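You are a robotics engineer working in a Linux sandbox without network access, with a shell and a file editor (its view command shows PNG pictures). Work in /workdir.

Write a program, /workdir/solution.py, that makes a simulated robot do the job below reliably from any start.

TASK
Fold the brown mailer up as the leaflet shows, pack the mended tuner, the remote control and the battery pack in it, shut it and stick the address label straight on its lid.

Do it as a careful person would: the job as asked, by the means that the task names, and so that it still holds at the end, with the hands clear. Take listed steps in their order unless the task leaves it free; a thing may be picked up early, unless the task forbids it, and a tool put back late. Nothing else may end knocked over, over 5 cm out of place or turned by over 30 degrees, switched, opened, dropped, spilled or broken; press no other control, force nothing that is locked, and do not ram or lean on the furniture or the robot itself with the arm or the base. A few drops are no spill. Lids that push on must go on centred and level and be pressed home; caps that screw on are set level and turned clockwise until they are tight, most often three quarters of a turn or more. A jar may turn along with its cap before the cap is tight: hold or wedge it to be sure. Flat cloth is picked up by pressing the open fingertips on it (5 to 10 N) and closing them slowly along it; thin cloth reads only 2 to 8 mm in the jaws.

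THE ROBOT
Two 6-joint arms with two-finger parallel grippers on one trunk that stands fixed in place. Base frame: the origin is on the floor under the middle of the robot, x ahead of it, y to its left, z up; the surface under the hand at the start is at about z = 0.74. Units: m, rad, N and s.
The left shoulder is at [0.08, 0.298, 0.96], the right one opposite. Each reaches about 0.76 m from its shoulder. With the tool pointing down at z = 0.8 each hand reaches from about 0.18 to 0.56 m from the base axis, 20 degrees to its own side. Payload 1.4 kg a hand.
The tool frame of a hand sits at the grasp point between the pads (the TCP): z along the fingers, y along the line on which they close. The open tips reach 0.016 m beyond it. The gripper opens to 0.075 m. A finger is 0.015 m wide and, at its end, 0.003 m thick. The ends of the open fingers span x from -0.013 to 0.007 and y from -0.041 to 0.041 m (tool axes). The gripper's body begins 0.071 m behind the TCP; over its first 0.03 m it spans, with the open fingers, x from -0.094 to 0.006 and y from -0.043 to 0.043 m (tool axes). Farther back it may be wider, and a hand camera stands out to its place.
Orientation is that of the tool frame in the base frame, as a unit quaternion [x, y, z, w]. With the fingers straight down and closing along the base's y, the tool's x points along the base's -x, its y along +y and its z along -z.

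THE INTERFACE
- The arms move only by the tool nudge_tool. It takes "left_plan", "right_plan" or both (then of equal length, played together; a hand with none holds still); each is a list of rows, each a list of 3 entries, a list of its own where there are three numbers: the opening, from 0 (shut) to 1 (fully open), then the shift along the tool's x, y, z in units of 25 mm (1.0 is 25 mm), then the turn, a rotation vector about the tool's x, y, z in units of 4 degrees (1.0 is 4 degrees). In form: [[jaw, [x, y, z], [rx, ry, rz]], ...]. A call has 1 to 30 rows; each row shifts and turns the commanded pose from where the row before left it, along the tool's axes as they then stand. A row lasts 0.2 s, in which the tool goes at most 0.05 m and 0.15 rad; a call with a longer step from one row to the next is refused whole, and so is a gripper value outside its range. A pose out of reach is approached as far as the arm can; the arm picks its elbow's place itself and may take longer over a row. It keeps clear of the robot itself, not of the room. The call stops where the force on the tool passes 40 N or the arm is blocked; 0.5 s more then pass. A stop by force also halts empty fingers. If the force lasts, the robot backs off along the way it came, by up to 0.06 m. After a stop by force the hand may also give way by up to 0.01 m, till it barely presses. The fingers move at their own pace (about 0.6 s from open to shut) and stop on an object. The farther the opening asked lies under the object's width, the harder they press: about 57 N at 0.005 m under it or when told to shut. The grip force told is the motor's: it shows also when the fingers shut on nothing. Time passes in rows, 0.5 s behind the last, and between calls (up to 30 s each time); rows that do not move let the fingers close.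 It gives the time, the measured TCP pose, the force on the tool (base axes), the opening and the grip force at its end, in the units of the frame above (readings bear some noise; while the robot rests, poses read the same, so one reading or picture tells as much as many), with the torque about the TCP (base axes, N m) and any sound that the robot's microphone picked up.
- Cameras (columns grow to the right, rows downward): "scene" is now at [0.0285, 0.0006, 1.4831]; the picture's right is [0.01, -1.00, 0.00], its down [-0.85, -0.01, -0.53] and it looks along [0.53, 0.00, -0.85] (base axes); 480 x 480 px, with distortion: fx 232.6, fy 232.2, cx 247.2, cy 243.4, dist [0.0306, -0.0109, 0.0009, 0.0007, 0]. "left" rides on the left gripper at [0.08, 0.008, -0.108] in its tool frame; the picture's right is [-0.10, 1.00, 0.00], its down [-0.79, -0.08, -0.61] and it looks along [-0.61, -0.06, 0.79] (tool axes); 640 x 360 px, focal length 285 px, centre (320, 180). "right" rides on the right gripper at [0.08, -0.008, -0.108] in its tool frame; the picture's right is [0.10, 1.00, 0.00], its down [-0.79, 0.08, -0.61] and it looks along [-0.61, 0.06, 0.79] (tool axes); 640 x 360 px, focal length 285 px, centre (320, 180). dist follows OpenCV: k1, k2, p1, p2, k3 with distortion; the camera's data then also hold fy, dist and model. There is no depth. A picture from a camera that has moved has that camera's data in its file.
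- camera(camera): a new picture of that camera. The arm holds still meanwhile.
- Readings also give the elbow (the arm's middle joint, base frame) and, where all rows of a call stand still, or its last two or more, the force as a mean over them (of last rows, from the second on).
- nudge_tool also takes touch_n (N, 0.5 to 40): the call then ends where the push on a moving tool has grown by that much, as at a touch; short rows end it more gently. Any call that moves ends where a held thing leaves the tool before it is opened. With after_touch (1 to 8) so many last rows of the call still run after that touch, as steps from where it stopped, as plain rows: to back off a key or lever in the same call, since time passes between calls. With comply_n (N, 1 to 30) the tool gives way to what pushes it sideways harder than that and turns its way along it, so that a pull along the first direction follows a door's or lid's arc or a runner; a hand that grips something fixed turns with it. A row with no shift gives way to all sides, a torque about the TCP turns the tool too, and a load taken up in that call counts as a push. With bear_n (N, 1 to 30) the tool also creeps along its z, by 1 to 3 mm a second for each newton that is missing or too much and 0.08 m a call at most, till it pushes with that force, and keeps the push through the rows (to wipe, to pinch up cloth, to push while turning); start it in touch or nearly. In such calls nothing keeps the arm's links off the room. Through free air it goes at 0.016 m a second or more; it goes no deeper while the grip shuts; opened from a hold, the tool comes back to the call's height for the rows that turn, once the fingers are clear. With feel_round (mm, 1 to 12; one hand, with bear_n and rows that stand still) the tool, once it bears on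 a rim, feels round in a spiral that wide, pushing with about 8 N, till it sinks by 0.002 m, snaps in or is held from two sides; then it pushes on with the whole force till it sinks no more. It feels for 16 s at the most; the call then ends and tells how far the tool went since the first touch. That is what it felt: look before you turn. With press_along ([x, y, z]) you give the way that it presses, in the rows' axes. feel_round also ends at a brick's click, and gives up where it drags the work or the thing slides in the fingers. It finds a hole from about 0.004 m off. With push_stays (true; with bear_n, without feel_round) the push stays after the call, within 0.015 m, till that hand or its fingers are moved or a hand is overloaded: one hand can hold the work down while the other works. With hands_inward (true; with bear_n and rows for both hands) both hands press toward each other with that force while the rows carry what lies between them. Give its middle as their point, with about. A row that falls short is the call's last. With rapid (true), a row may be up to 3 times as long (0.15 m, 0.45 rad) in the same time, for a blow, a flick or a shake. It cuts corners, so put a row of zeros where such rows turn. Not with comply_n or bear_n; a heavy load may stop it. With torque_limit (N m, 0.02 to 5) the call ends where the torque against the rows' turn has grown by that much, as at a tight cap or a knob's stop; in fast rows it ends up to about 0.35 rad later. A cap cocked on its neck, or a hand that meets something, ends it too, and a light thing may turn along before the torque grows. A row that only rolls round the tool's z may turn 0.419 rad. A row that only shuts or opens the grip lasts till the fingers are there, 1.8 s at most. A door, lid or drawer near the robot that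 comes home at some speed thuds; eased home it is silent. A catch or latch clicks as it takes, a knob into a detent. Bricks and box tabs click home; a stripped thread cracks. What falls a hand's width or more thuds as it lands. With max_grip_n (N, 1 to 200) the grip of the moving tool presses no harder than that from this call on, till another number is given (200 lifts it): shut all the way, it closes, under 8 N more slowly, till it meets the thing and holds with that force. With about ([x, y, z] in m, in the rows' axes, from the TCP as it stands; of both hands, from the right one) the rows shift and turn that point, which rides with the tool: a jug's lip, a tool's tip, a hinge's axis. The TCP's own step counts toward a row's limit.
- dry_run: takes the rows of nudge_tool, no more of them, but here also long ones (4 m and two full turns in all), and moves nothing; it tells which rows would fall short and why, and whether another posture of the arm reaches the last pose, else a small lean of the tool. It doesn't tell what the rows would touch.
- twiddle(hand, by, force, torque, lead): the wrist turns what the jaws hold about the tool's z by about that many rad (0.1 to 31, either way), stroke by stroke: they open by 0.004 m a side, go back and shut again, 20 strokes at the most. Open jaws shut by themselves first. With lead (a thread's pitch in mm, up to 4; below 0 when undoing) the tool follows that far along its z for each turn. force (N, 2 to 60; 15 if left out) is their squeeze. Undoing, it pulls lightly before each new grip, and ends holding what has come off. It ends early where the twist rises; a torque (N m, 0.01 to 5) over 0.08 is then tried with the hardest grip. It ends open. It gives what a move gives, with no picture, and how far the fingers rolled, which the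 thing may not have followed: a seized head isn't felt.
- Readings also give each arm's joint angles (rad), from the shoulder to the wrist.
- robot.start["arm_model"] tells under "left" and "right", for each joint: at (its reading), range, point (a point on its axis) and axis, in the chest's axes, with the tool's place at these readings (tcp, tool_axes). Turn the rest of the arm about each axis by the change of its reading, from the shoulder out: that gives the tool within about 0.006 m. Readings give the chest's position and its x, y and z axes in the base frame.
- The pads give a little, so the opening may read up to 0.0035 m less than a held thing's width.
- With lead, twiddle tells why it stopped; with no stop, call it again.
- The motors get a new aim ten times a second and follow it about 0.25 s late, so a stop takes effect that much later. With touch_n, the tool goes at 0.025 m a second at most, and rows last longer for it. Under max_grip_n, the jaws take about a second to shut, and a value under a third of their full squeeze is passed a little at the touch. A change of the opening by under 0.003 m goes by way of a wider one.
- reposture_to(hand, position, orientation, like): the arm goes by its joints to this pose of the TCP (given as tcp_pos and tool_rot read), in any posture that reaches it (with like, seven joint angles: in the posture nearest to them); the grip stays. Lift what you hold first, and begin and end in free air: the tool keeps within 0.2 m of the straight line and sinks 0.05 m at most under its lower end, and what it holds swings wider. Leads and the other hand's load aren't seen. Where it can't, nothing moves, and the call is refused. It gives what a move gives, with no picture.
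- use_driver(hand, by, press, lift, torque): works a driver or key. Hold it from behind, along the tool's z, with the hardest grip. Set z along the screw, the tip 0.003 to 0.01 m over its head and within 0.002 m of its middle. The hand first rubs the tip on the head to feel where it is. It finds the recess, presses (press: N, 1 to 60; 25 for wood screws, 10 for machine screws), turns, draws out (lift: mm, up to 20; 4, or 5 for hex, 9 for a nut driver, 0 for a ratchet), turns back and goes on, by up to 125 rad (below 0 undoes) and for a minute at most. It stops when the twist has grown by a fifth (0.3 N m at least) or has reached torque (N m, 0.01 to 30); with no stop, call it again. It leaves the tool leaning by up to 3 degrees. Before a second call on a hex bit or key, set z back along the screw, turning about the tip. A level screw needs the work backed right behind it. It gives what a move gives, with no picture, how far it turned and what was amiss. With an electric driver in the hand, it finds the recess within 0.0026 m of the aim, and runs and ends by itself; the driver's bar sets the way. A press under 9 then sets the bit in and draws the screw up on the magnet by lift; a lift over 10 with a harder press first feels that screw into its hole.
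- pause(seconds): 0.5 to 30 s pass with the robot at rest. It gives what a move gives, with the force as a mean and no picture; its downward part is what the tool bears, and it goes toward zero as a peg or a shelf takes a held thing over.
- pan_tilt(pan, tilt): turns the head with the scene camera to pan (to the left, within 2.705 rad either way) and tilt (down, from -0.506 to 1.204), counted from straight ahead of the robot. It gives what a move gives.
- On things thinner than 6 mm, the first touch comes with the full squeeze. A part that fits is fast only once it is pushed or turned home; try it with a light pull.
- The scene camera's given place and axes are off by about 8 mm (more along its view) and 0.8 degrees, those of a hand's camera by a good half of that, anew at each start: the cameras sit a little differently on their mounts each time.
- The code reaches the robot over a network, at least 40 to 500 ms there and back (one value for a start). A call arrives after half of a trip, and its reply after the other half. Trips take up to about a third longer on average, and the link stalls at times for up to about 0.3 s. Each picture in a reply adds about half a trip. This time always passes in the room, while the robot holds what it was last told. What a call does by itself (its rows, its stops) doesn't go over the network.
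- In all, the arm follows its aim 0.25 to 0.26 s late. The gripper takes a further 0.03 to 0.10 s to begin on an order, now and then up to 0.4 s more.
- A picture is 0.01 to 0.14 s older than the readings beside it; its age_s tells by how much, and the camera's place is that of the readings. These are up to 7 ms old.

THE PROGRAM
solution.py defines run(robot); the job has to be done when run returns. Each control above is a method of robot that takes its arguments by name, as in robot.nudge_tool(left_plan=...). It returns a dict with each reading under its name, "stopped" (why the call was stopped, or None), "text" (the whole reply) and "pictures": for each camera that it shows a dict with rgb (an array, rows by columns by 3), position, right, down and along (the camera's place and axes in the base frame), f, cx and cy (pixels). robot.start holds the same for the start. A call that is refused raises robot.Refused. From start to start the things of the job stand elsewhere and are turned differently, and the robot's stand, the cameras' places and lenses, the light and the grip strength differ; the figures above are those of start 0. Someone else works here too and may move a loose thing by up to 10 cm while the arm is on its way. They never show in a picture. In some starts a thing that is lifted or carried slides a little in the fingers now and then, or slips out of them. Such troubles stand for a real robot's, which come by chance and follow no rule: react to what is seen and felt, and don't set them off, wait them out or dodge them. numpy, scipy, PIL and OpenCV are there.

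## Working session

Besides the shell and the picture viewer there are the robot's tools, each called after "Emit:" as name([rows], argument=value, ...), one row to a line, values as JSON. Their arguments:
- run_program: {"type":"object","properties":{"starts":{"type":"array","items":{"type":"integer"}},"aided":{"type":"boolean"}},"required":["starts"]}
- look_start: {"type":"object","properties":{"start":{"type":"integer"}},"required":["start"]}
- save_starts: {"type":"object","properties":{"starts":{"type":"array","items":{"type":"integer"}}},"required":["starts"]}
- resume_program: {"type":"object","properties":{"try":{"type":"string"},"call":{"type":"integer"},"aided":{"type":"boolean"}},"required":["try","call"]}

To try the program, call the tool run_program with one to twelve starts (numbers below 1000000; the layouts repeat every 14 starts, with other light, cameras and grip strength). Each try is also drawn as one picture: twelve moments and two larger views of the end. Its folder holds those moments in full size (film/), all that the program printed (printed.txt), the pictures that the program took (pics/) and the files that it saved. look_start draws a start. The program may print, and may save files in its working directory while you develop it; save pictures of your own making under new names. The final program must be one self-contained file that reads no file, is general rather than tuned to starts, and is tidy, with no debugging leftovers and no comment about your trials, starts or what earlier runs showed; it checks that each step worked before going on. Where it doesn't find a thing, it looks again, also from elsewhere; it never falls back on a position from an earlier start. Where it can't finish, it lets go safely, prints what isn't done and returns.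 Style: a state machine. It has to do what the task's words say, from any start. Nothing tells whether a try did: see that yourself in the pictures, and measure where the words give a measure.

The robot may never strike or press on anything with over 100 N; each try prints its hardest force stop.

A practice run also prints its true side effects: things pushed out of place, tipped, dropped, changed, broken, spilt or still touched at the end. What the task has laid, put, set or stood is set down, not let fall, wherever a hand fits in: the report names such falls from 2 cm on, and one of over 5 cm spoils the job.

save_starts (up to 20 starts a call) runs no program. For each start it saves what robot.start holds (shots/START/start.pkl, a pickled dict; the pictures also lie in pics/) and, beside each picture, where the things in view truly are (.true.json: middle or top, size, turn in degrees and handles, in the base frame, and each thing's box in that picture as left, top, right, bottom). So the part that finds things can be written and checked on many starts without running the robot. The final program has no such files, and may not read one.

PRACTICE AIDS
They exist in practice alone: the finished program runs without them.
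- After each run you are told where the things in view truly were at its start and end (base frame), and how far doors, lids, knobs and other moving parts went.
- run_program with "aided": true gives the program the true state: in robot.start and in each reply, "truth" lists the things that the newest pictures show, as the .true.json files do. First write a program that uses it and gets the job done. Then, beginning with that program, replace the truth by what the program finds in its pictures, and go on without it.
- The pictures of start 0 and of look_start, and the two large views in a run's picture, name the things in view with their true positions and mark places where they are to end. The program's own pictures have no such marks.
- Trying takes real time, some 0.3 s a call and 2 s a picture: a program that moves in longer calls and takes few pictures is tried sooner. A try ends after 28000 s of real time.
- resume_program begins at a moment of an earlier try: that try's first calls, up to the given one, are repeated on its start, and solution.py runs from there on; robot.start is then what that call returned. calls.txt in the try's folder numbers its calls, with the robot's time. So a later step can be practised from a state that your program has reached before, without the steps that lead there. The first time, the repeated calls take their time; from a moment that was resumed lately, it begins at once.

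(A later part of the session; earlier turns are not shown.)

```bash
cd /workdir; ls; ls src old; wc -l src/*.py; cat build.sh; cat last.sh; ls runs | tail -5
```

```text
build.sh
clear.py
crop.py
last.sh
lib.py
mock.py
mont.py
old
pics
runs
shots
solution.py
src
start0
t_cal.py
t_cal2.py
t_cal3.py
t_cal4.py
t_dry.py
t_rect.py
t_scene.py
v
old:
e_job.py
exp1.py
exp10.py
exp11.py
exp12.py
exp13.py
exp14.py
exp15.py
exp16.py
exp17.py
exp18.py
exp19.py
exp2.py
exp20.py
exp21.py
exp22.py
exp23.py
exp24.py
exp25.py
exp26.py
exp27.py
exp28.py
exp29.py
exp3.py
exp30.py
exp31.py
exp32.py
exp33.py
exp34.py
exp35.py
exp36.py
exp37.py
exp38.py
exp39.py
exp4.py
exp40.py
exp41.py
exp42.py
exp43.py
exp44.py
exp45.py
exp46.py
exp47.py
exp48.py
exp49.py
exp5.py
exp50.py
exp51.py
exp52.py
exp53.py
exp54.py
exp6.py
exp7.py
exp8.py
exp9.py
f_sides.py
g_lid.py

src:
a_motion.py
b_cam.py
c_blank.py
d_mailer.py
dev.py
e_bench.py
exp60.py
g_walls.py
h_sides.py
kin.py
z_machine.py
  274 src/a_motion.py
   43 src/b_cam.py
  218 src/c_blank.py
   50 src/d_mailer.py
  127 src/dev.py
  105 src/e_bench.py
    2 src/exp60.py
  147 src/g_walls.py
  198 src/h_sides.py
   45 src/kin.py
    8 src/z_machine.py
 1217 total
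cat src/[a-z]_*.py src/dev.py src/$1.py > solution.py
#!/bin/bash
d=$(ls -d /workdir/runs/* | tail -1); n=$(basename $d | cut -d_ -f1)
for r in /workdir/runs/${n}_*; do echo "== $r"; cat $r/log.txt | sed -E "s/ (lfe|rfe|lbe|rbe|lo|lt|li|ro|rt|ri)=(8[89]|9[0-2])\\b//g" | cut -c1-240; done
075_start12
075_start2
075_start5
076_start12
077_start12
```

```bash
cd /workdir; cat src/a_motion.py src/b_cam.py
```

```text
import re

import cv2
import numpy as np
from scipy import ndimage
from scipy.optimize import least_squares
from scipy.spatial.transform import Rotation

# ---------------------------------------------------------------- geometry

X, Y, Z = np.eye(3)
HANDS = ("left", "right")
DOWN = np.diag([-1.0, 1.0, -1.0])
TIP = np.array([0.0, 0.0, 0.016])  # end of the fingers in the tool frame
JAW_MAX = 0.075


def vec(*v):
    return np.array(v, float)


def unit(v):
    return np.asarray(v, float) / np.linalg.norm(v)


def expm(w):
    return cv2.Rodrigues(np.asarray(w, float))[0]


def logm(R):
    return Rotation.from_matrix(R).as_rotvec()


def rot(axis, deg):
    return expm(unit(axis) * np.radians(deg))


def sind(deg):
    return np.sin(np.radians(deg))


def cosd(deg):
    return np.cos(np.radians(deg))


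def wrap(deg, period=360.0):
    return (deg + period / 2) % period - period / 2


def ori(yaw=0.0, pitch=0.0, roll=0.0):
    """Fingers down, leaned by pitch toward the heading yaw, then rolled about themselves."""
    return rot(Z, yaw) @ rot(Y, -pitch) @ DOWN @ rot(Z, roll)


def newton_step(misses, x, size=1e-5):
    """One Gauss-Newton step toward the least squares of misses(x)."""
    r = misses(x)
    J = np.array([misses(x + size * e) - r for e in np.eye(len(x))]).T / size
    return x - np.linalg.lstsq(J, r, rcond=None)[0]


class Failed(Exception):
    """A step did not work."""


def require(condition, otherwise):
    if not condition:
        raise Failed(otherwise)


# ---------------------------------------------------------------- arms

JOINTS = [0, 1, 3, 4, 5, 6]
STIFFNESS = vec(80, 80, 80, 10, 10, 10)  # N m / rad
LAG = vec(0, 0, 0, 0.45, 0.45, 0.45)  # rows by which the wrist follows later than the arm
PLAY = np.radians([0.22, 0.09, 0.0, 0.04, 0.09, 0.08])  # by which a link trails its motor
# An arm's errors: link angles minus motor readings (6), shift of the tool (3), shift and turn of the camera's mount (6).
ERROR_GUESS = np.r_[np.radians([0.0, 0.0, 0.4, 0.0, 0.0, 0.0]), np.zeros(9)]
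ERROR_SPREAD = np.r_[np.radians([0.5, 0.5, 0.5, 3.0, 3.0, 3.0]), [0.002] * 3, [0.004] * 3, [0.008] * 3]
MIDDLE_POSTURE = vec(0.0, 0.55, 1.5, 0.9, 1.57, 0.0)
LIMIT_MARGIN = 0.10


class Pose:
    """Where the fingertips are to be, the opening, and the force that they are to exert."""

    def __init__(self, p, R, jaw=0.0, push=(0, 0, 0)):
        self.p, self.R, self.jaw, self.push = np.array(p, float), R, jaw, np.array(push, float)

    def but(self, by=(0, 0, 0), jaw=None, push=(0, 0, 0)):
        return Pose(self.p + by, self.R, self.jaw if jaw is None else jaw, push)

    def toward(self, other, s):
        return Pose(self.p + s * (other.p - self.p), self.R @ expm(s * logm(self.R.T @ other.R)),
                    self.jaw + s * (other.jaw - self.jaw), self.push + s * (other.push - self.push))


class Arm:
    def __init__(self, start, hand):
        model, chest = start["arm_model"][hand], np.array(start["chest position"])
        self.hand = hand
        self.side = 1 if hand == "left" else -1
        self.q0 = np.array(model["at"])[JOINTS]
        self.limits = np.array(model["range"])[JOINTS] + [LIMIT_MARGIN, -LIMIT_MARGIN]
        self.limits[2, 0] = 0.42  # the elbow stays bent
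        self.points = np.array(model["point"])[JOINTS] + chest
        self.axes = np.array([unit(model["axis"][j]) for j in JOINTS])
        self.R0 = Rotation.from_matrix(np.array(model["tool_axes"]).T).as_matrix()
        self.p0 = np.array(model["tcp"]) + chest + self.R0 @ TIP
        self.read(start)
        self.sent = Pose(self.p0 - self.R0 @ TIP, self.R0, self.width)
        self.way = np.zeros(6)
        self.set_errors(ERROR_GUESS)
        self.miss = 0.0
        self.q_goal = self.drawn = self.q.copy()
        self.goal = Pose(*self.true_fk(self.q)[:2], self.width)

    def read(self, reply):
        self.q = np.array(reply[self.hand + "_joint angles"])[JOINTS]
        self.width = reply[self.hand + "_gripper_width"]
        self.force = np.array(reply[self.hand + "_ft_force"])

    def aim_is_reading(self, reply):
        self.sent = Pose(reply[self.hand + "_tcp_pos"], Rotation.from_quat(reply[self.hand + "_tool_rot"]).as_matrix(), self.sent.jaw)

    def fk(self, q):
        """Fingertip place, tool axes and Jacobian as the robot itself reckons them."""
        R, t = np.eye(3), np.zeros(3)
        points, axes = np.zeros((6, 3)), np.zeros((6, 3))
        for i in range(6):
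            points[i], axes[i] = R @ self.points[i] + t, R @ self.axes[i]
            R = R @ expm(self.axes[i] * (q[i] - self.q0[i]))
            t = points[i] - R @ self.points[i]
        p = R @ self.p0 + t
        a, r = axes.T, (p - points).T
        return p, R @ self.R0, np.concatenate([a[[1, 2, 0]] * r[[2, 0, 1]] - a[[2, 0, 1]] * r[[1, 2, 0]], a])

    def set_errors(self, errors):
        self.errors, self.offset, self.mount = errors, errors[:6], errors[9:]
        self.shift = errors[6:9] + self.fk(MIDDLE_POSTURE)[0] - self.fk(MIDDLE_POSTURE + self.offset)[0]

    def true_fk(self, q):
        p, R, J = self.fk(q + self.offset)
        return p + self.shift, R, J

    def solve(self, p, R, q=None):
        """Joint readings that bring the fingertips to a pose, and by how much they miss it."""
        q = (self.q_goal if q is None else q).copy()
        weight = vec(1, 1, 1, 0.1, 0.1, 0.1)
        for _ in range(60):
            pc, Rc, J = self.true_fk(q)
            e = weight * np.r_[p - pc, logm(R @ Rc.T)]
            J = weight[:, None] * J
            dq = np.linalg.solve(J.T @ J + 2e-5 * np.eye(6), J.T @ e)
            stuck = ((q <= self.limits[:, 0]) & (dq < 0)) | ((q >= self.limits[:, 1]) & (dq > 0))
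            if stuck.any():
                J[:, stuck] = 0
                dq = np.linalg.solve(J.T @ J + 2e-5 * np.eye(6), J.T @ e)
            if np.abs(dq).max() < 1e-4:
                break
            q = np.clip(q + dq * min(1.0, 0.3 / np.abs(dq).max()), *self.limits.T)
        return q, np.linalg.norm(e)

    def friction(self, q):
        """How far each joint trails its aim (rad); the shoulder's share grows with its load."""
        shoulder = np.clip(0.0165 + 0.016 * np.sin(q[1]), 0.010, 0.031)
        return vec(0.005, shoulder, 0.0175, 0.015, 0.0125, 0.0125) + PLAY

    @property
    def now(self):
        return Pose(*self.true_fk(self.q - PLAY * self.way)[:2], self.goal.jaw)

    def aims(self, poses, lead):
        """Aims for a run of poses; each joint's aim leads by its friction and by the push asked for."""
        aims = []
        if not self.goal.push.any():
            self.drawn = self.q - PLAY * self.way
        for pose in poses:
            q, miss = self.solve(pose.p, pose.R)
            self.miss = max(self.miss, miss)
            give = self.fk(q)[2][:3].T @ pose.push / STIFFNESS
            change = q + 0.2 * give - self.drawn
            moving = np.abs(change) > 0.002
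            self.way = np.where(moving, np.sign(change), self.way)
            self.drawn = self.drawn + change * moving
            aim = np.clip(q + lead * self.way * self.friction(q) + give + LAG * (q - self.q_goal), *(self.limits + [-0.03, 0.03]).T)
            p, R, _ = self.fk(aim)
            aims.append(Pose(p - R @ TIP, R, pose.jaw))
            self.q_goal, self.goal = q, pose
        return aims

    def row(self, aim):
        shift = self.sent.R.T @ (aim.p - self.sent.p)
        turn = np.degrees(logm(self.sent.R.T @ aim.R))
        self.sent = aim
        return [float(np.clip(aim.jaw / JAW_MAX, 0, 1)), (shift / 0.025).tolist(), (turn / 4).tolist()]


def between(first, keys, shift, turn, load=np.inf):
    """Fills in steps between keys, each {arm: Pose}, so that none is longer than the bounds."""
    last, steps = dict(first), []
    for key in keys:
        n = 1
        for arm, pose in key.items():
            was = last[arm]
            size = max(np.linalg.norm(pose.p - was.p) / shift, np.linalg.norm(logm(was.R.T @ pose.R)) / turn,
                       np.linalg.norm(pose.push - was.push) / load)
            n = max(n, int(np.ceil(size - 1e-6)))
        steps += [{arm: was.toward(key.get(arm, was), i / n) for arm, was in last.items()} for i in range(1, n + 1)]
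        last.update(key)
    return steps


class Body:
    def __init__(self, robot):
        self.robot = robot
        self.arms = {hand: Arm(robot.start, hand) for hand in HANDS}
        self.left, self.right = self.arms["left"], self.arms["right"]
        self.both = (self.left, self.right)
        self.reply = robot.start
        self.clicks = 0

    def other(self, arm):
        return self.right if arm is self.left else self.left

    def take(self, reply):
        self.reply = reply
        self.clicks += sum(line.count("click") for line in reply["text"].splitlines() if line.startswith("heard"))
        for arm in self.arms.values():
            arm.read(reply)
            if "commanded pose is now the measured one" in reply["text"]:
                arm.aim_is_reading(reply)
        for arm in self.arms.values():
            if arm.hand + " hand out of reach" in reply["text"]:
                self.agree_on_aim(arm)

    def agree_on_aim(self, arm):
        """After a row has fallen short the robot's aim is unknown: it is set to where the hand is."""
        arm.aim_is_reading(self.reply)
        try:
            self.take(self.robot.reposture_to(hand=arm.hand, position=self.reply[arm.hand + "_tcp_pos"],
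                                              orientation=self.reply[arm.hand + "_tool_rot"], like=self.reply[arm.hand + "_joint angles"]))
        except self.robot.Refused as refusal:
            print("The hand's aim could not be set:", refusal)

    def move(self, *keys, speed=0.12, rest=1, lead=1.0, **options):
        """Goes through keys, each {arm: Pose}; the arms of one key arrive together."""
        arms = [arm for arm in self.arms.values() if any(arm in key for key in keys)]
        steps = between({arm: arm.goal for arm in arms}, keys, 0.2 * speed, min(0.1, 0.02 + speed), min(2.5, 40 * speed))
        steps += steps[-1:] * rest
        for i in range(0, len(steps), 26):
            aims = zip(*[arm.aims([step[arm] for step in steps[i:i + 26]], lead) for arm in arms])
            self.play([dict(zip(arms, aim)) for aim in aims], options)

    def grip(self, arms, jaw, force=200, rest=3):
        """Sets the opening of some hands, which otherwise go on as they are."""
        self.move({arm: arm.goal.but(jaw=jaw, push=arm.goal.push) for arm in arms}, rest=rest, max_grip_n=force)

    def play(self, aims, options):
        """Sends aims as rows. A stop because the fingers lost touch is passed over; any other one fails the step."""
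        while aims:
            before = {arm: arm.sent for arm in self.arms.values()}
            aims = between({arm: arm.sent for arm in aims[0]}, aims, 0.049, 0.148)
            plans = {arm.hand + "_plan": [arm.row(aim[arm]) for aim in aims[:30]] for arm in aims[0]}
            self.take(self.robot.nudge_tool(**plans, **options))
            stop = re.search(r"stopped in row (\d+).*left the tool", self.reply["text"])
            if stop:
                aims = [{**before, **aim} for aim in aims[int(stop[1]) - 1:]]
            elif self.reply["stopped"]:
                for arm in self.arms.values():
                    arm.q_goal, arm.goal = arm.q.copy(), arm.now
                raise Failed("the arms were stopped: " + str(self.reply["stopped"]))
            else:
                aims = aims[30:]


# ---------------------------------------------------------------- pictures

class View:
    """A picture with its camera; p and R (columns right, down, along) may be corrected afterwards."""

    def __init__(self, picture):
        self.rgb = np.asarray(picture["rgb"], np.uint8)
        self.p = np.array(picture["position"], float)
        self.R = Rotation.from_matrix(np.array([picture[k] for k in ("right", "down", "along")]).T).as_matrix()
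        self.f = vec(picture["f"], picture.get("fy", picture["f"]))
        self.c = vec(picture["cx"], picture["cy"]) - 0.5
        self.dist = np.array(picture.get("dist", np.zeros(5)), float)
        self.size = self.rgb.shape[1::-1]

    def project(self, points, p=None, R=None):
        local = (np.asarray(points) - (self.p if p is None else p)) @ (self.R if R is None else R)
        depth = np.maximum(local[..., 2], 1e-3)
        x, y = np.clip(local[..., 0] / depth, -2, 2), np.clip(local[..., 1] / depth, -2, 2)
        k1, k2, p1, p2, _ = self.dist
        r2 = np.minimum(x * x + y * y, 2.5)
        gain = 1 + k1 * r2 + k2 * r2 * r2
        xd = x * gain + 2 * p1 * x * y + p2 * (r2 + 2 * x * x)
        yd = y * gain + p1 * (r2 + 2 * y * y) + 2 * p2 * x * y
        return np.stack([xd, yd], -1) * self.f + self.c

    def rays(self, pixels):
        K = np.array([[self.f[0], 0, self.c[0]], [0, self.f[1], self.c[1]], [0, 0, 1]])
        xy = cv2.undistortPoints(np.asarray(pixels, float).reshape(-1, 1, 2), K, self.dist).reshape(-1, 2)
        return np.c_[xy, np.ones(len(xy))] @ self.R.T

    def on_level(self, pixels, z):
        rays = self.rays(pixels)
        return self.p + rays * ((z - self.p[2]) / rays[:, 2:])

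    def inside(self, pixels, margin=0):
        return ((pixels >= margin) & (pixels <= np.array(self.size) - 1 - margin)).all(-1)

    def warp(self, points, image=None):
        """The picture's colours at a grid of points."""
        uv = self.project(points).astype(np.float32)
        return cv2.remap(self.rgb if image is None else image, uv[..., 0], uv[..., 1], cv2.INTER_LINEAR)
```

```bash
cd /workdir; cat src/c_blank.py src/d_mailer.py src/e_bench.py
```

```text
# ---------------------------------------------------------------- the flat blank
# The mailer's own axes: u from the front wall to the lid, v to the left, origin under the middle of its floor.

CARD = 0.003
SLOT = 0.0045


def crease_list():
    """The creases, cuts and slots of the flat blank: two ends and the width of the dark band."""
    lines = [((u, -half), (u, half), 0.006) for u, half in ((-0.064, 0.096), (0.064, 0.096), (0.1377, 0.088), (0.262, 0.084))]
    for s in (1, -1):
        lines += [((-0.058, s * 0.103), (0.058, s * 0.103), 0.006), ((-0.056, s * 0.18), (0.056, s * 0.18), 0.012),
                  ((-0.126, s * 0.1002), (-0.072, s * 0.1002), 0.006), ((0.072, s * 0.1002), (0.126, s * 0.1002), 0.006),
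                  ((0.146, s * 0.092), (0.254, s * 0.092), 0.006)]
        for t in (1, -1):
            lines += [((t * 0.0662, s * 0.11), (t * 0.0662, s * 0.154), 0.002), ((t * 0.022, s * 0.0968), (t * 0.045, s * 0.0968), SLOT)]
    return lines


def crease_pieces(length):
    """The creases cut in short pieces: middles, directions, widths."""
    pieces = []
    for a, b, width in crease_list():
        a, b = vec(*a, CARD), vec(*b, CARD)
        n = max(1, round(np.linalg.norm(b - a) / length))
        pieces += [(a + (b - a) * (i + 0.5) / n, unit(b - a), width) for i in range(n)]
    return [np.array(column) for column in zip(*pieces)]


class Frame:
    def __init__(self, origin, yaw):
        self.o, self.yaw, self.R = np.array(origin, float), yaw, rot(Z, yaw)

    def out(self, points):
        return self.o + np.asarray(points, float) @ self.R.T

    def into(self, points):
        return (np.asarray(points, float) - self.o) @ self.R

    def toward(self, other, share):
        return Frame(self.o + share * (other.o - self.o), self.yaw + share * (other.yaw - self.yaw))


def brownness(rgb):
    """Where a picture shows card or wood."""
    r, g, b = cv2.GaussianBlur(rgb, (0, 0), 1.0).astype(np.float32).transpose(2, 0, 1) + 1
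    return (r > 1.25 * b) & (r > 1.02 * g) & (g > 1.1 * b) & (r > 55)


def log_grey(view):
    """Log brightness; not a number where the picture is not brown."""
    grey = np.log(view.rgb.astype(np.float32) @ np.float32([0.35, 0.55, 0.1]) + 4)
    grey[~ndimage.binary_erosion(ndimage.binary_closing(brownness(view.rgb), iterations=3))] = np.nan
    return grey


def darkness_map(view, frame, us, vs, step):
    """Narrow dark bands, seen from above on a grid in a frame."""
    u, v = np.meshgrid(np.arange(*us, step), np.arange(*vs, step), indexing="ij")
    points = frame.out(np.stack([u, v, np.full_like(u, CARD)], -1))
    grey = view.warp(points, log_grey(view))
    known = np.isfinite(grey) & view.inside(view.project(points), 2)
    grey, weight = np.where(known, grey, 0).astype(np.float32), known.astype(np.float32)

    def blur(size):
        return cv2.GaussianBlur(grey, (0, 0), size / step) / (cv2.GaussianBlur(weight, (0, 0), size / step) + 1e-6)

    return np.clip(blur(0.006) - blur(0.002), -0.03, 0.03) * weight


def match_creases(view, near, reach, turns):
    """The blank's frame by a search within reach of near, and how well the creases match there."""
    step, us, vs = 0.002, vec(-0.13, 0.28), vec(-0.2, 0.2)
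    shape = (len(np.arange(*us, step)), len(np.arange(*vs, step)))
    drawn, card = np.zeros(shape, np.float32), np.zeros(shape, np.float32)

    def cell(p):
        return round((p[1] - vs[0]) / step), round((p[0] - us[0]) / step)

    for a, b, width in crease_list():
        cv2.line(drawn, cell(a), cell(b), 1.0, max(2, round(width / step) - 1))
    for a, b in (((-0.125, -0.14), (0.125, 0.14)), ((-0.055, -0.2), (0.055, 0.2)), ((0.1, -0.1), (0.28, 0.1))):
        cv2.rectangle(card, cell(a), cell(b), 1.0, -1)
    pattern = (cv2.GaussianBlur(drawn, (0, 0), 1.2) - cv2.GaussianBlur(drawn, (0, 0), 3.5)) * card
    best = (-1.0, near)
    for turn in turns:
        frame = Frame(near.o, near.yaw + turn)
        dark = darkness_map(view, frame, us + [-reach, reach], vs + [-reach, reach], step)
        energy = cv2.matchTemplate(dark * dark, card, cv2.TM_CCORR) + 2e-5 * card.sum()
        score = cv2.matchTemplate(dark, pattern, cv2.TM_CCORR) / np.sqrt(energy * (pattern ** 2).sum())
        i, j = np.unravel_index(score.argmax(), score.shape)
        if score[i, j] > best[0]:
            best = (score[i, j], Frame(frame.out([i * step - reach, j * step - reach, 0]), frame.yaw))
    return best[1], best[0]


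def find_creases(view, frame, reach, length=0.02):
    """Pieces of crease near where a frame puts them: their middles and directions, and the pixels where they are seen."""
    middles, ways, widths = crease_pieces(length)
    across = np.abs(np.cross(Z, ways))
    step = 0.0005
    offsets = np.arange(-reach - 0.024, reach + 0.0241, step)
    along = np.linspace(-0.45, 0.45, 15) * length
    points = frame.out(middles[:, None, None] + along[None, :, None, None] * ways[:, None, None]
                       + offsets[None, None, :, None] * across[:, None, None])
    flat = points.reshape(-1, len(offsets), 3)
    grey = np.where(view.inside(view.project(flat), 2), view.warp(flat, log_grey(view)), np.nan)
    dips = []
    for width, profile in zip(widths, grey.reshape(points.shape[:3]).mean(1)):
        gap = round((0.5 * width + 0.002) / step)
        smooth = ndimage.gaussian_filter1d(profile, 0.2 * width / step, truncate=2)
        before, after = np.roll(smooth, gap) - smooth, np.roll(smooth, -gap) - smooth
        dip = np.nan_to_num((before + after) / 2 - 0.25 * np.maximum(np.abs(before - after) - 0.1, 0), nan=-1)
        dips.append(dip / 0.06 * (dip < 0.25) if width > 0.005 else dip / 0.1)
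    dips = np.array(dips)
    guess = np.zeros(len(dips))
    if reach > 0.004:
        votes = np.clip(dips - 0.2, 0, np.where(widths > 0.005, 1, 2)[:, None])
        for axis in (0, 1):
            group = across[:, axis] > 0.5
            guess[group] = best_shear(votes[group], middles[group], offsets, reach)
    near = np.where(np.abs(offsets - guess[:, None]) <= min(reach, 0.004), dips, -1)
    rows, k = np.arange(len(near)), near.argmax(1).clip(1, len(offsets) - 2)
    good = (near[rows, k] > 0.4) & (np.minimum(near[rows, k - 1], near[rows, k + 1]) > 0) & (widths != SLOT)
    return middles[good], ways[good], view.project(frame.out(middles + offsets[k, None] * across))[good]


def best_shear(votes, middles, offsets, reach):
    """The offsets, linear over the blank, that collect the most votes."""
    step = offsets[1] - offsets[0]
    weight = votes.max(1) + 1e-6
    places = middles[:, :2] - np.average(middles[:, :2], 0, weight)
    slopes = np.linspace(-1, 1, 17) * min(0.08, 4 * reach)
    a, b, c = np.meshgrid(slopes, slopes, np.arange(-reach, reach, 2 * step), indexing="ij")
    trials = np.c_[a.ravel(), b.ravel()] @ places.T + c.reshape(-1, 1)
    index = np.rint((trials - offsets[0]) / step).astype(int).clip(0, len(offsets) - 1)
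    return trials[votes[np.arange(len(votes)), index].sum(1).argmax()]


def line_misses(view, frame, seen, p=None, R=None):
    """By how many pixels the seen pieces lie beside their lines."""
    middles, ways, pixels = seen
    a = view.project(frame.out(middles), p, R)
    d = view.project(frame.out(middles + 0.002 * ways), p, R) - a
    return (d[:, 0] * (pixels - a)[:, 1] - d[:, 1] * (pixels - a)[:, 0]) / (np.linalg.norm(d, axis=1) + 1e-9)


# ---------------------------------------------------------------- the arms' true geometry

class HandView(View):
    """A hand camera's picture, placed by the arm's corrected geometry."""

    def __init__(self, picture, arm):
        super().__init__(picture)
        p, R, _ = arm.fk(arm.q)
        self.arm, self.q, self.width = arm, arm.q - PLAY * arm.way, arm.width
        self.on_tool = R.T @ (self.p - p), R.T @ self.R
        self.place()

    def mounted(self):
        return self.on_tool[0] + self.arm.mount[:3], expm(self.arm.mount[3:]) @ self.on_tool[1]

    def place(self):
        p, R, _ = self.arm.true_fk(self.q)
        place, axes = self.mounted()
        self.p, self.R = p + R @ place, R @ axes


def finger_corners(width):
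    return np.array([[0.0065, s * (width / 2 + 0.0012), 0.0] for s in (1, -1)])


def find_fingertips(views):
    """Pixels of the two fingers' corners, from pictures with the same opening."""
    view = views[0]
    grey = np.percentile([v.rgb[..., 0] for v in views], 70, axis=0).astype(np.float32)
    found = []
    for x, y in view.project(finger_corners(view.width), *view.mounted()).astype(int):
        patch = cv2.resize(grey[y - 20:y + 20, x - 20:x + 20], None, fx=4, fy=4, interpolation=cv2.INTER_CUBIC)
        labels, _ = ndimage.label(patch < (np.percentile(patch, 2) + np.percentile(patch, 70)) / 2)
        rows, columns = np.nonzero(labels == np.bincount(labels[labels > 0]).argmax())
        top = rows < rows.min() + 6
        found.append((vec(columns[top].mean() + 0.5, rows.min()) / 4 - 0.5) + [x - 20, y - 20])
    return np.array(found)


def fit_arms(views, frame, tips):
    """Fits the arms' errors and the blank's frame to the creases and fingertips seen; gives the frame."""
    first = {view.arm: view for view in views}

    def apply(x):
        for arm, errors in zip(first, x[3:].reshape(len(first), -1)):
            if not np.array_equal(errors, arm.errors):
                arm.set_errors(errors.copy())
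                for view in views:
                    if view.arm is arm:
                        view.place()
        blank = Frame(frame.o + [x[0], x[1], 0], frame.yaw + np.degrees(x[2]))
        return blank, np.concatenate([line_misses(view, blank, view.seen) for view in views])

    def misses(x):
        out = [apply(x)[1] * weights, x[:3] / [0.03, 0.03, 0.05]]
        for arm, view in first.items():
            out.append((arm.errors - ERROR_GUESS) / ERROR_SPREAD)
            if arm in tips:
                out.append(2 * (view.project(finger_corners(view.width), *view.mounted()) - tips[arm]).ravel())
        return np.concatenate(out)

    x, weights = np.concatenate([np.zeros(3)] + [arm.errors for arm in first]), 0.4
    for scale in (20.0, 4.0, 2.0, 1.5, 1.5):
        x = newton_step(misses, x)
        blank, missed = apply(x)
        weights = 0.4 / np.sqrt(1 + (missed / scale) ** 4)
    for arm in first:
        arm.goal = Pose(*arm.true_fk(arm.q_goal)[:2], arm.goal.jaw)
    return blank


# ---------------------------------------------------------------- the mailer as it folds

def panel_table():
    """Each panel's parent, hinge point, hinge axis and outline, all on the flat blank. Paired panels are (name, side)."""
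    def both_sides(*half):
        return list(half) + [(u, -v) for u, v in half[::-1]]

    table = {"floor": (None, (0, 0), Y, both_sides((-0.064, 0.103), (0.064, 0.103))),
             "front": ("floor", (-0.064, 0), Y, both_sides((-0.064, 0.1005), (-0.137, 0.1005))),
             "back": ("floor", (0.064, 0), -Y, both_sides((0.064, 0.1005), (0.1377, 0.1005))),
             "lid": ("back", (0.1377, 0), -Y, both_sides((0.1377, 0.092), (0.262, 0.092))),
             "tuck": ("lid", (0.262, 0), -Y, both_sides((0.262, 0.088), (0.305, 0.088), (0.323, 0.08), (0.3295, 0.062)))}
    for s in (1, -1):
        def add(name, parent, hinge, *outline):
            table[name, s] = (parent, (0, s * hinge), s * X, [(u, s * v) for u, v in outline])

        for name, t in (("front", -1), ("back", 1)):
            ear = (0.067, 0.1005), (0.067, 0.157), (0.071, 0.161), (0.119, 0.161), (0.133, 0.136), (0.1346, 0.1005)
            add(name + " ear", name, 0.1005, *[(t * u, v) for u, v in ear])
        add("outer", "floor", 0.103, (-0.0653, 0.103), (-0.0653, 0.1766), (0.0653, 0.1766), (0.0653, 0.103))
        add("top", ("outer", s), 0.1766, (-0.061, 0.1766), (-0.061, 0.1833), (0.061, 0.1833), (0.061, 0.1766))
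        add("inner", ("top", s), 0.1833, (-0.061, 0.1833), (-0.058, 0.254), (0.058, 0.254), (0.061, 0.1833))
        add("wing", "lid", 0.092, (0.141, 0.092), (0.165, 0.132), (0.193, 0.157), (0.232, 0.157), (0.2554, 0.092))
    return {name: (parent, vec(*hinge, CARD / 2), axis, np.array([(u, v, CARD / 2) for u, v in outline]))
            for name, (parent, hinge, axis, outline) in table.items()}


PANELS = panel_table()


def placement(panel, folds):
    """The turn and shift that take a panel from the flat blank to where the folds (degrees by panel) put it."""
    parent, hinge, axis, _ = PANELS[panel]
    if parent is None:
        return np.eye(3), np.zeros(3)
    R, t = placement(parent, folds)
    turn = rot(axis, folds.get(panel, 0.0))
    return R @ turn, t + R @ (hinge - turn @ hinge)


def folded(panel, folds, points):
    R, t = placement(panel, folds)
    return np.asarray(points, float) @ R.T + t


def crease_moment(deg, length):
    """The moment (N m) with which a crease of some length resists its first folding."""
    return 1.1 * length * np.clip(deg / 10, 0, 1)


# ---------------------------------------------------------------- working at the mailer

TABLE = 0.74


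class Bench(Body):
    def __init__(self, robot):
        super().__init__(robot)
        self.box, self.folds = None, {}

    def parked(self, arm):
        return Pose([0.27, arm.side * 0.42, 0.95], ori(arm.side * 10), JAW_MAX)

    def look(self, arm=None):
        name = arm.hand if arm else "scene"
        picture = self.robot.camera(camera=name)["pictures"][name]
        return HandView(picture, arm) if arm else View(picture)

    def viewpoint(self, arm, target, R, distance):
        """The pose in which the hand's camera looks at a point from a distance."""
        camera, along = vec(0.08, 0.008 * arm.side, -0.124), unit([-0.61, -0.06 * arm.side, 0.79])
        return Pose(target - R @ (camera + distance * along), R, JAW_MAX)

    def find_blank(self):
        self.take(self.robot.pan_tilt(pan=0.0, tilt=1.05))
        self.move({arm: self.parked(arm) for arm in self.arms.values()}, speed=0.2)
        self.box, score = match_creases(self.look(), Frame([0.35, 0, TABLE], 0), 0.2, np.arange(-50, 51, 2))

    def measure_arms(self):
        """Each hand's camera looks at the blank from several sides, which tells where the fingers truly are."""
        views, tips = [], {}
        for arm in self.arms.values():
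            own = []
            for u, v, heading, pitch, roll, distance in ((0.0, 0.0, -30, -15, -10, 0.26), (0.01, 0.03, -70, 5, 20, 0.22),
                                                         (0.03, 0.0, -40, -10, 70, 0.22), (0.0, -0.06, -40, 20, 0, 0.21),
                                                         (0.13, 0.0, -10, 0, -20, 0.24), (0.02, 0.08, -10, -10, -40, 0.21)):
                R = ori(arm.side * heading, pitch, arm.side * roll)
                pose = self.viewpoint(arm, self.box.out([u, arm.side * v, 0]), R, distance)
                pose.p[0] += max(0.0, 0.2 - (pose.p + R @ vec(0.09, 0, -0.124))[0], 0.21 - (pose.p - 0.2 * R[:, 2])[0])
                self.move({arm: pose}, speed=0.2, rest=2)
                view = self.look(arm)
                view.seen = find_creases(view, self.box, 0.02 if own else 0.045)
                own.append(view)
                self.box = fit_arms(own, self.box, {})
            tips[arm] = find_fingertips(own)
            self.box = fit_arms(own, self.box, tips)
            for view in own:
                view.seen = find_creases(view, self.box, 0.01)
            views += own
            self.move({arm: arm.goal.but(by=0.08 * Z)}, {arm: self.parked(arm)}, speed=0.2)
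        self.box = fit_arms(views, self.box, tips)
        self.views, self.tips = views, tips

    def park(self):
        self.move({arm: self.parked(arm) for arm in self.both}, speed=0.2)

    def locate(self, *loose):
        pass

    # -- poses and small skills

    def at(self, p, R, jaw=0.0, push=(0, 0, 0), finger=0):
        """A pose given in the mailer's axes; with finger 1 or -1, p is the place of that fingertip."""
        R = self.box.R @ R
        return Pose(self.box.out(p) - finger * jaw / 2 * R[:, 1], R, jaw, self.box.R @ vec(*push))

    def on(self, panel, folds, p, R, jaw=0.0, push=(0, 0, 0), finger=0):
        """A pose given on the flat blank, carried along with a panel."""
        turn, shift = placement(panel, folds)
        return self.at(turn @ vec(*p) + shift, turn @ R, jaw, turn @ vec(*push), finger)

    def hold_down(self, arm, pose, force):
        self.move({arm: pose.but(0.012 * Z)}, speed=0.15)
        self.move({arm: pose}, speed=0.025)
        self.move({arm: pose.but(push=-force * Z)})

    def let_up(self, arm, height=0.03):
        self.move({arm: arm.goal.but()}, {arm: arm.goal.but(height * Z)})

    def lies_at(self, goal, distance=0.012, angle=4):
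        return np.linalg.norm(goal.o - self.box.o) < distance and abs(goal.yaw - self.box.yaw) < angle

    def drag(self, goal, u, v, z):
        """Both hands press on the mailer, one each side of its middle, and slide it to a frame."""
        def spot(arm, share):
            return self.box.toward(goal, share).out([u, arm.side * v, z])

        def hands(share, up=0.0, down=0.0, pull=0.0):
            return {arm: Pose(spot(arm, share) + up * Z, ori(-arm.side * 60, 24), 0.0,
                              pull * unit(spot(arm, share + 0.01) - spot(arm, share)) - down * Z) for arm in self.both}

        for _ in range(3):
            if self.lies_at(goal):
                return
            self.move(hands(0, 0.06), speed=0.2)
            self.locate()
            self.move(hands(0, 0.012))
            self.move(hands(0), hands(0, down=3), speed=0.025)
            self.move(*[hands(share, down=3, pull=2) for share in np.linspace(0, 1, 6)], hands(1), speed=0.06)
            self.move(hands(1, 0.07))
            self.box = goal
            self.locate()
        require(self.lies_at(goal, 0.02, 7), "the mailer could not be slid into place")
```

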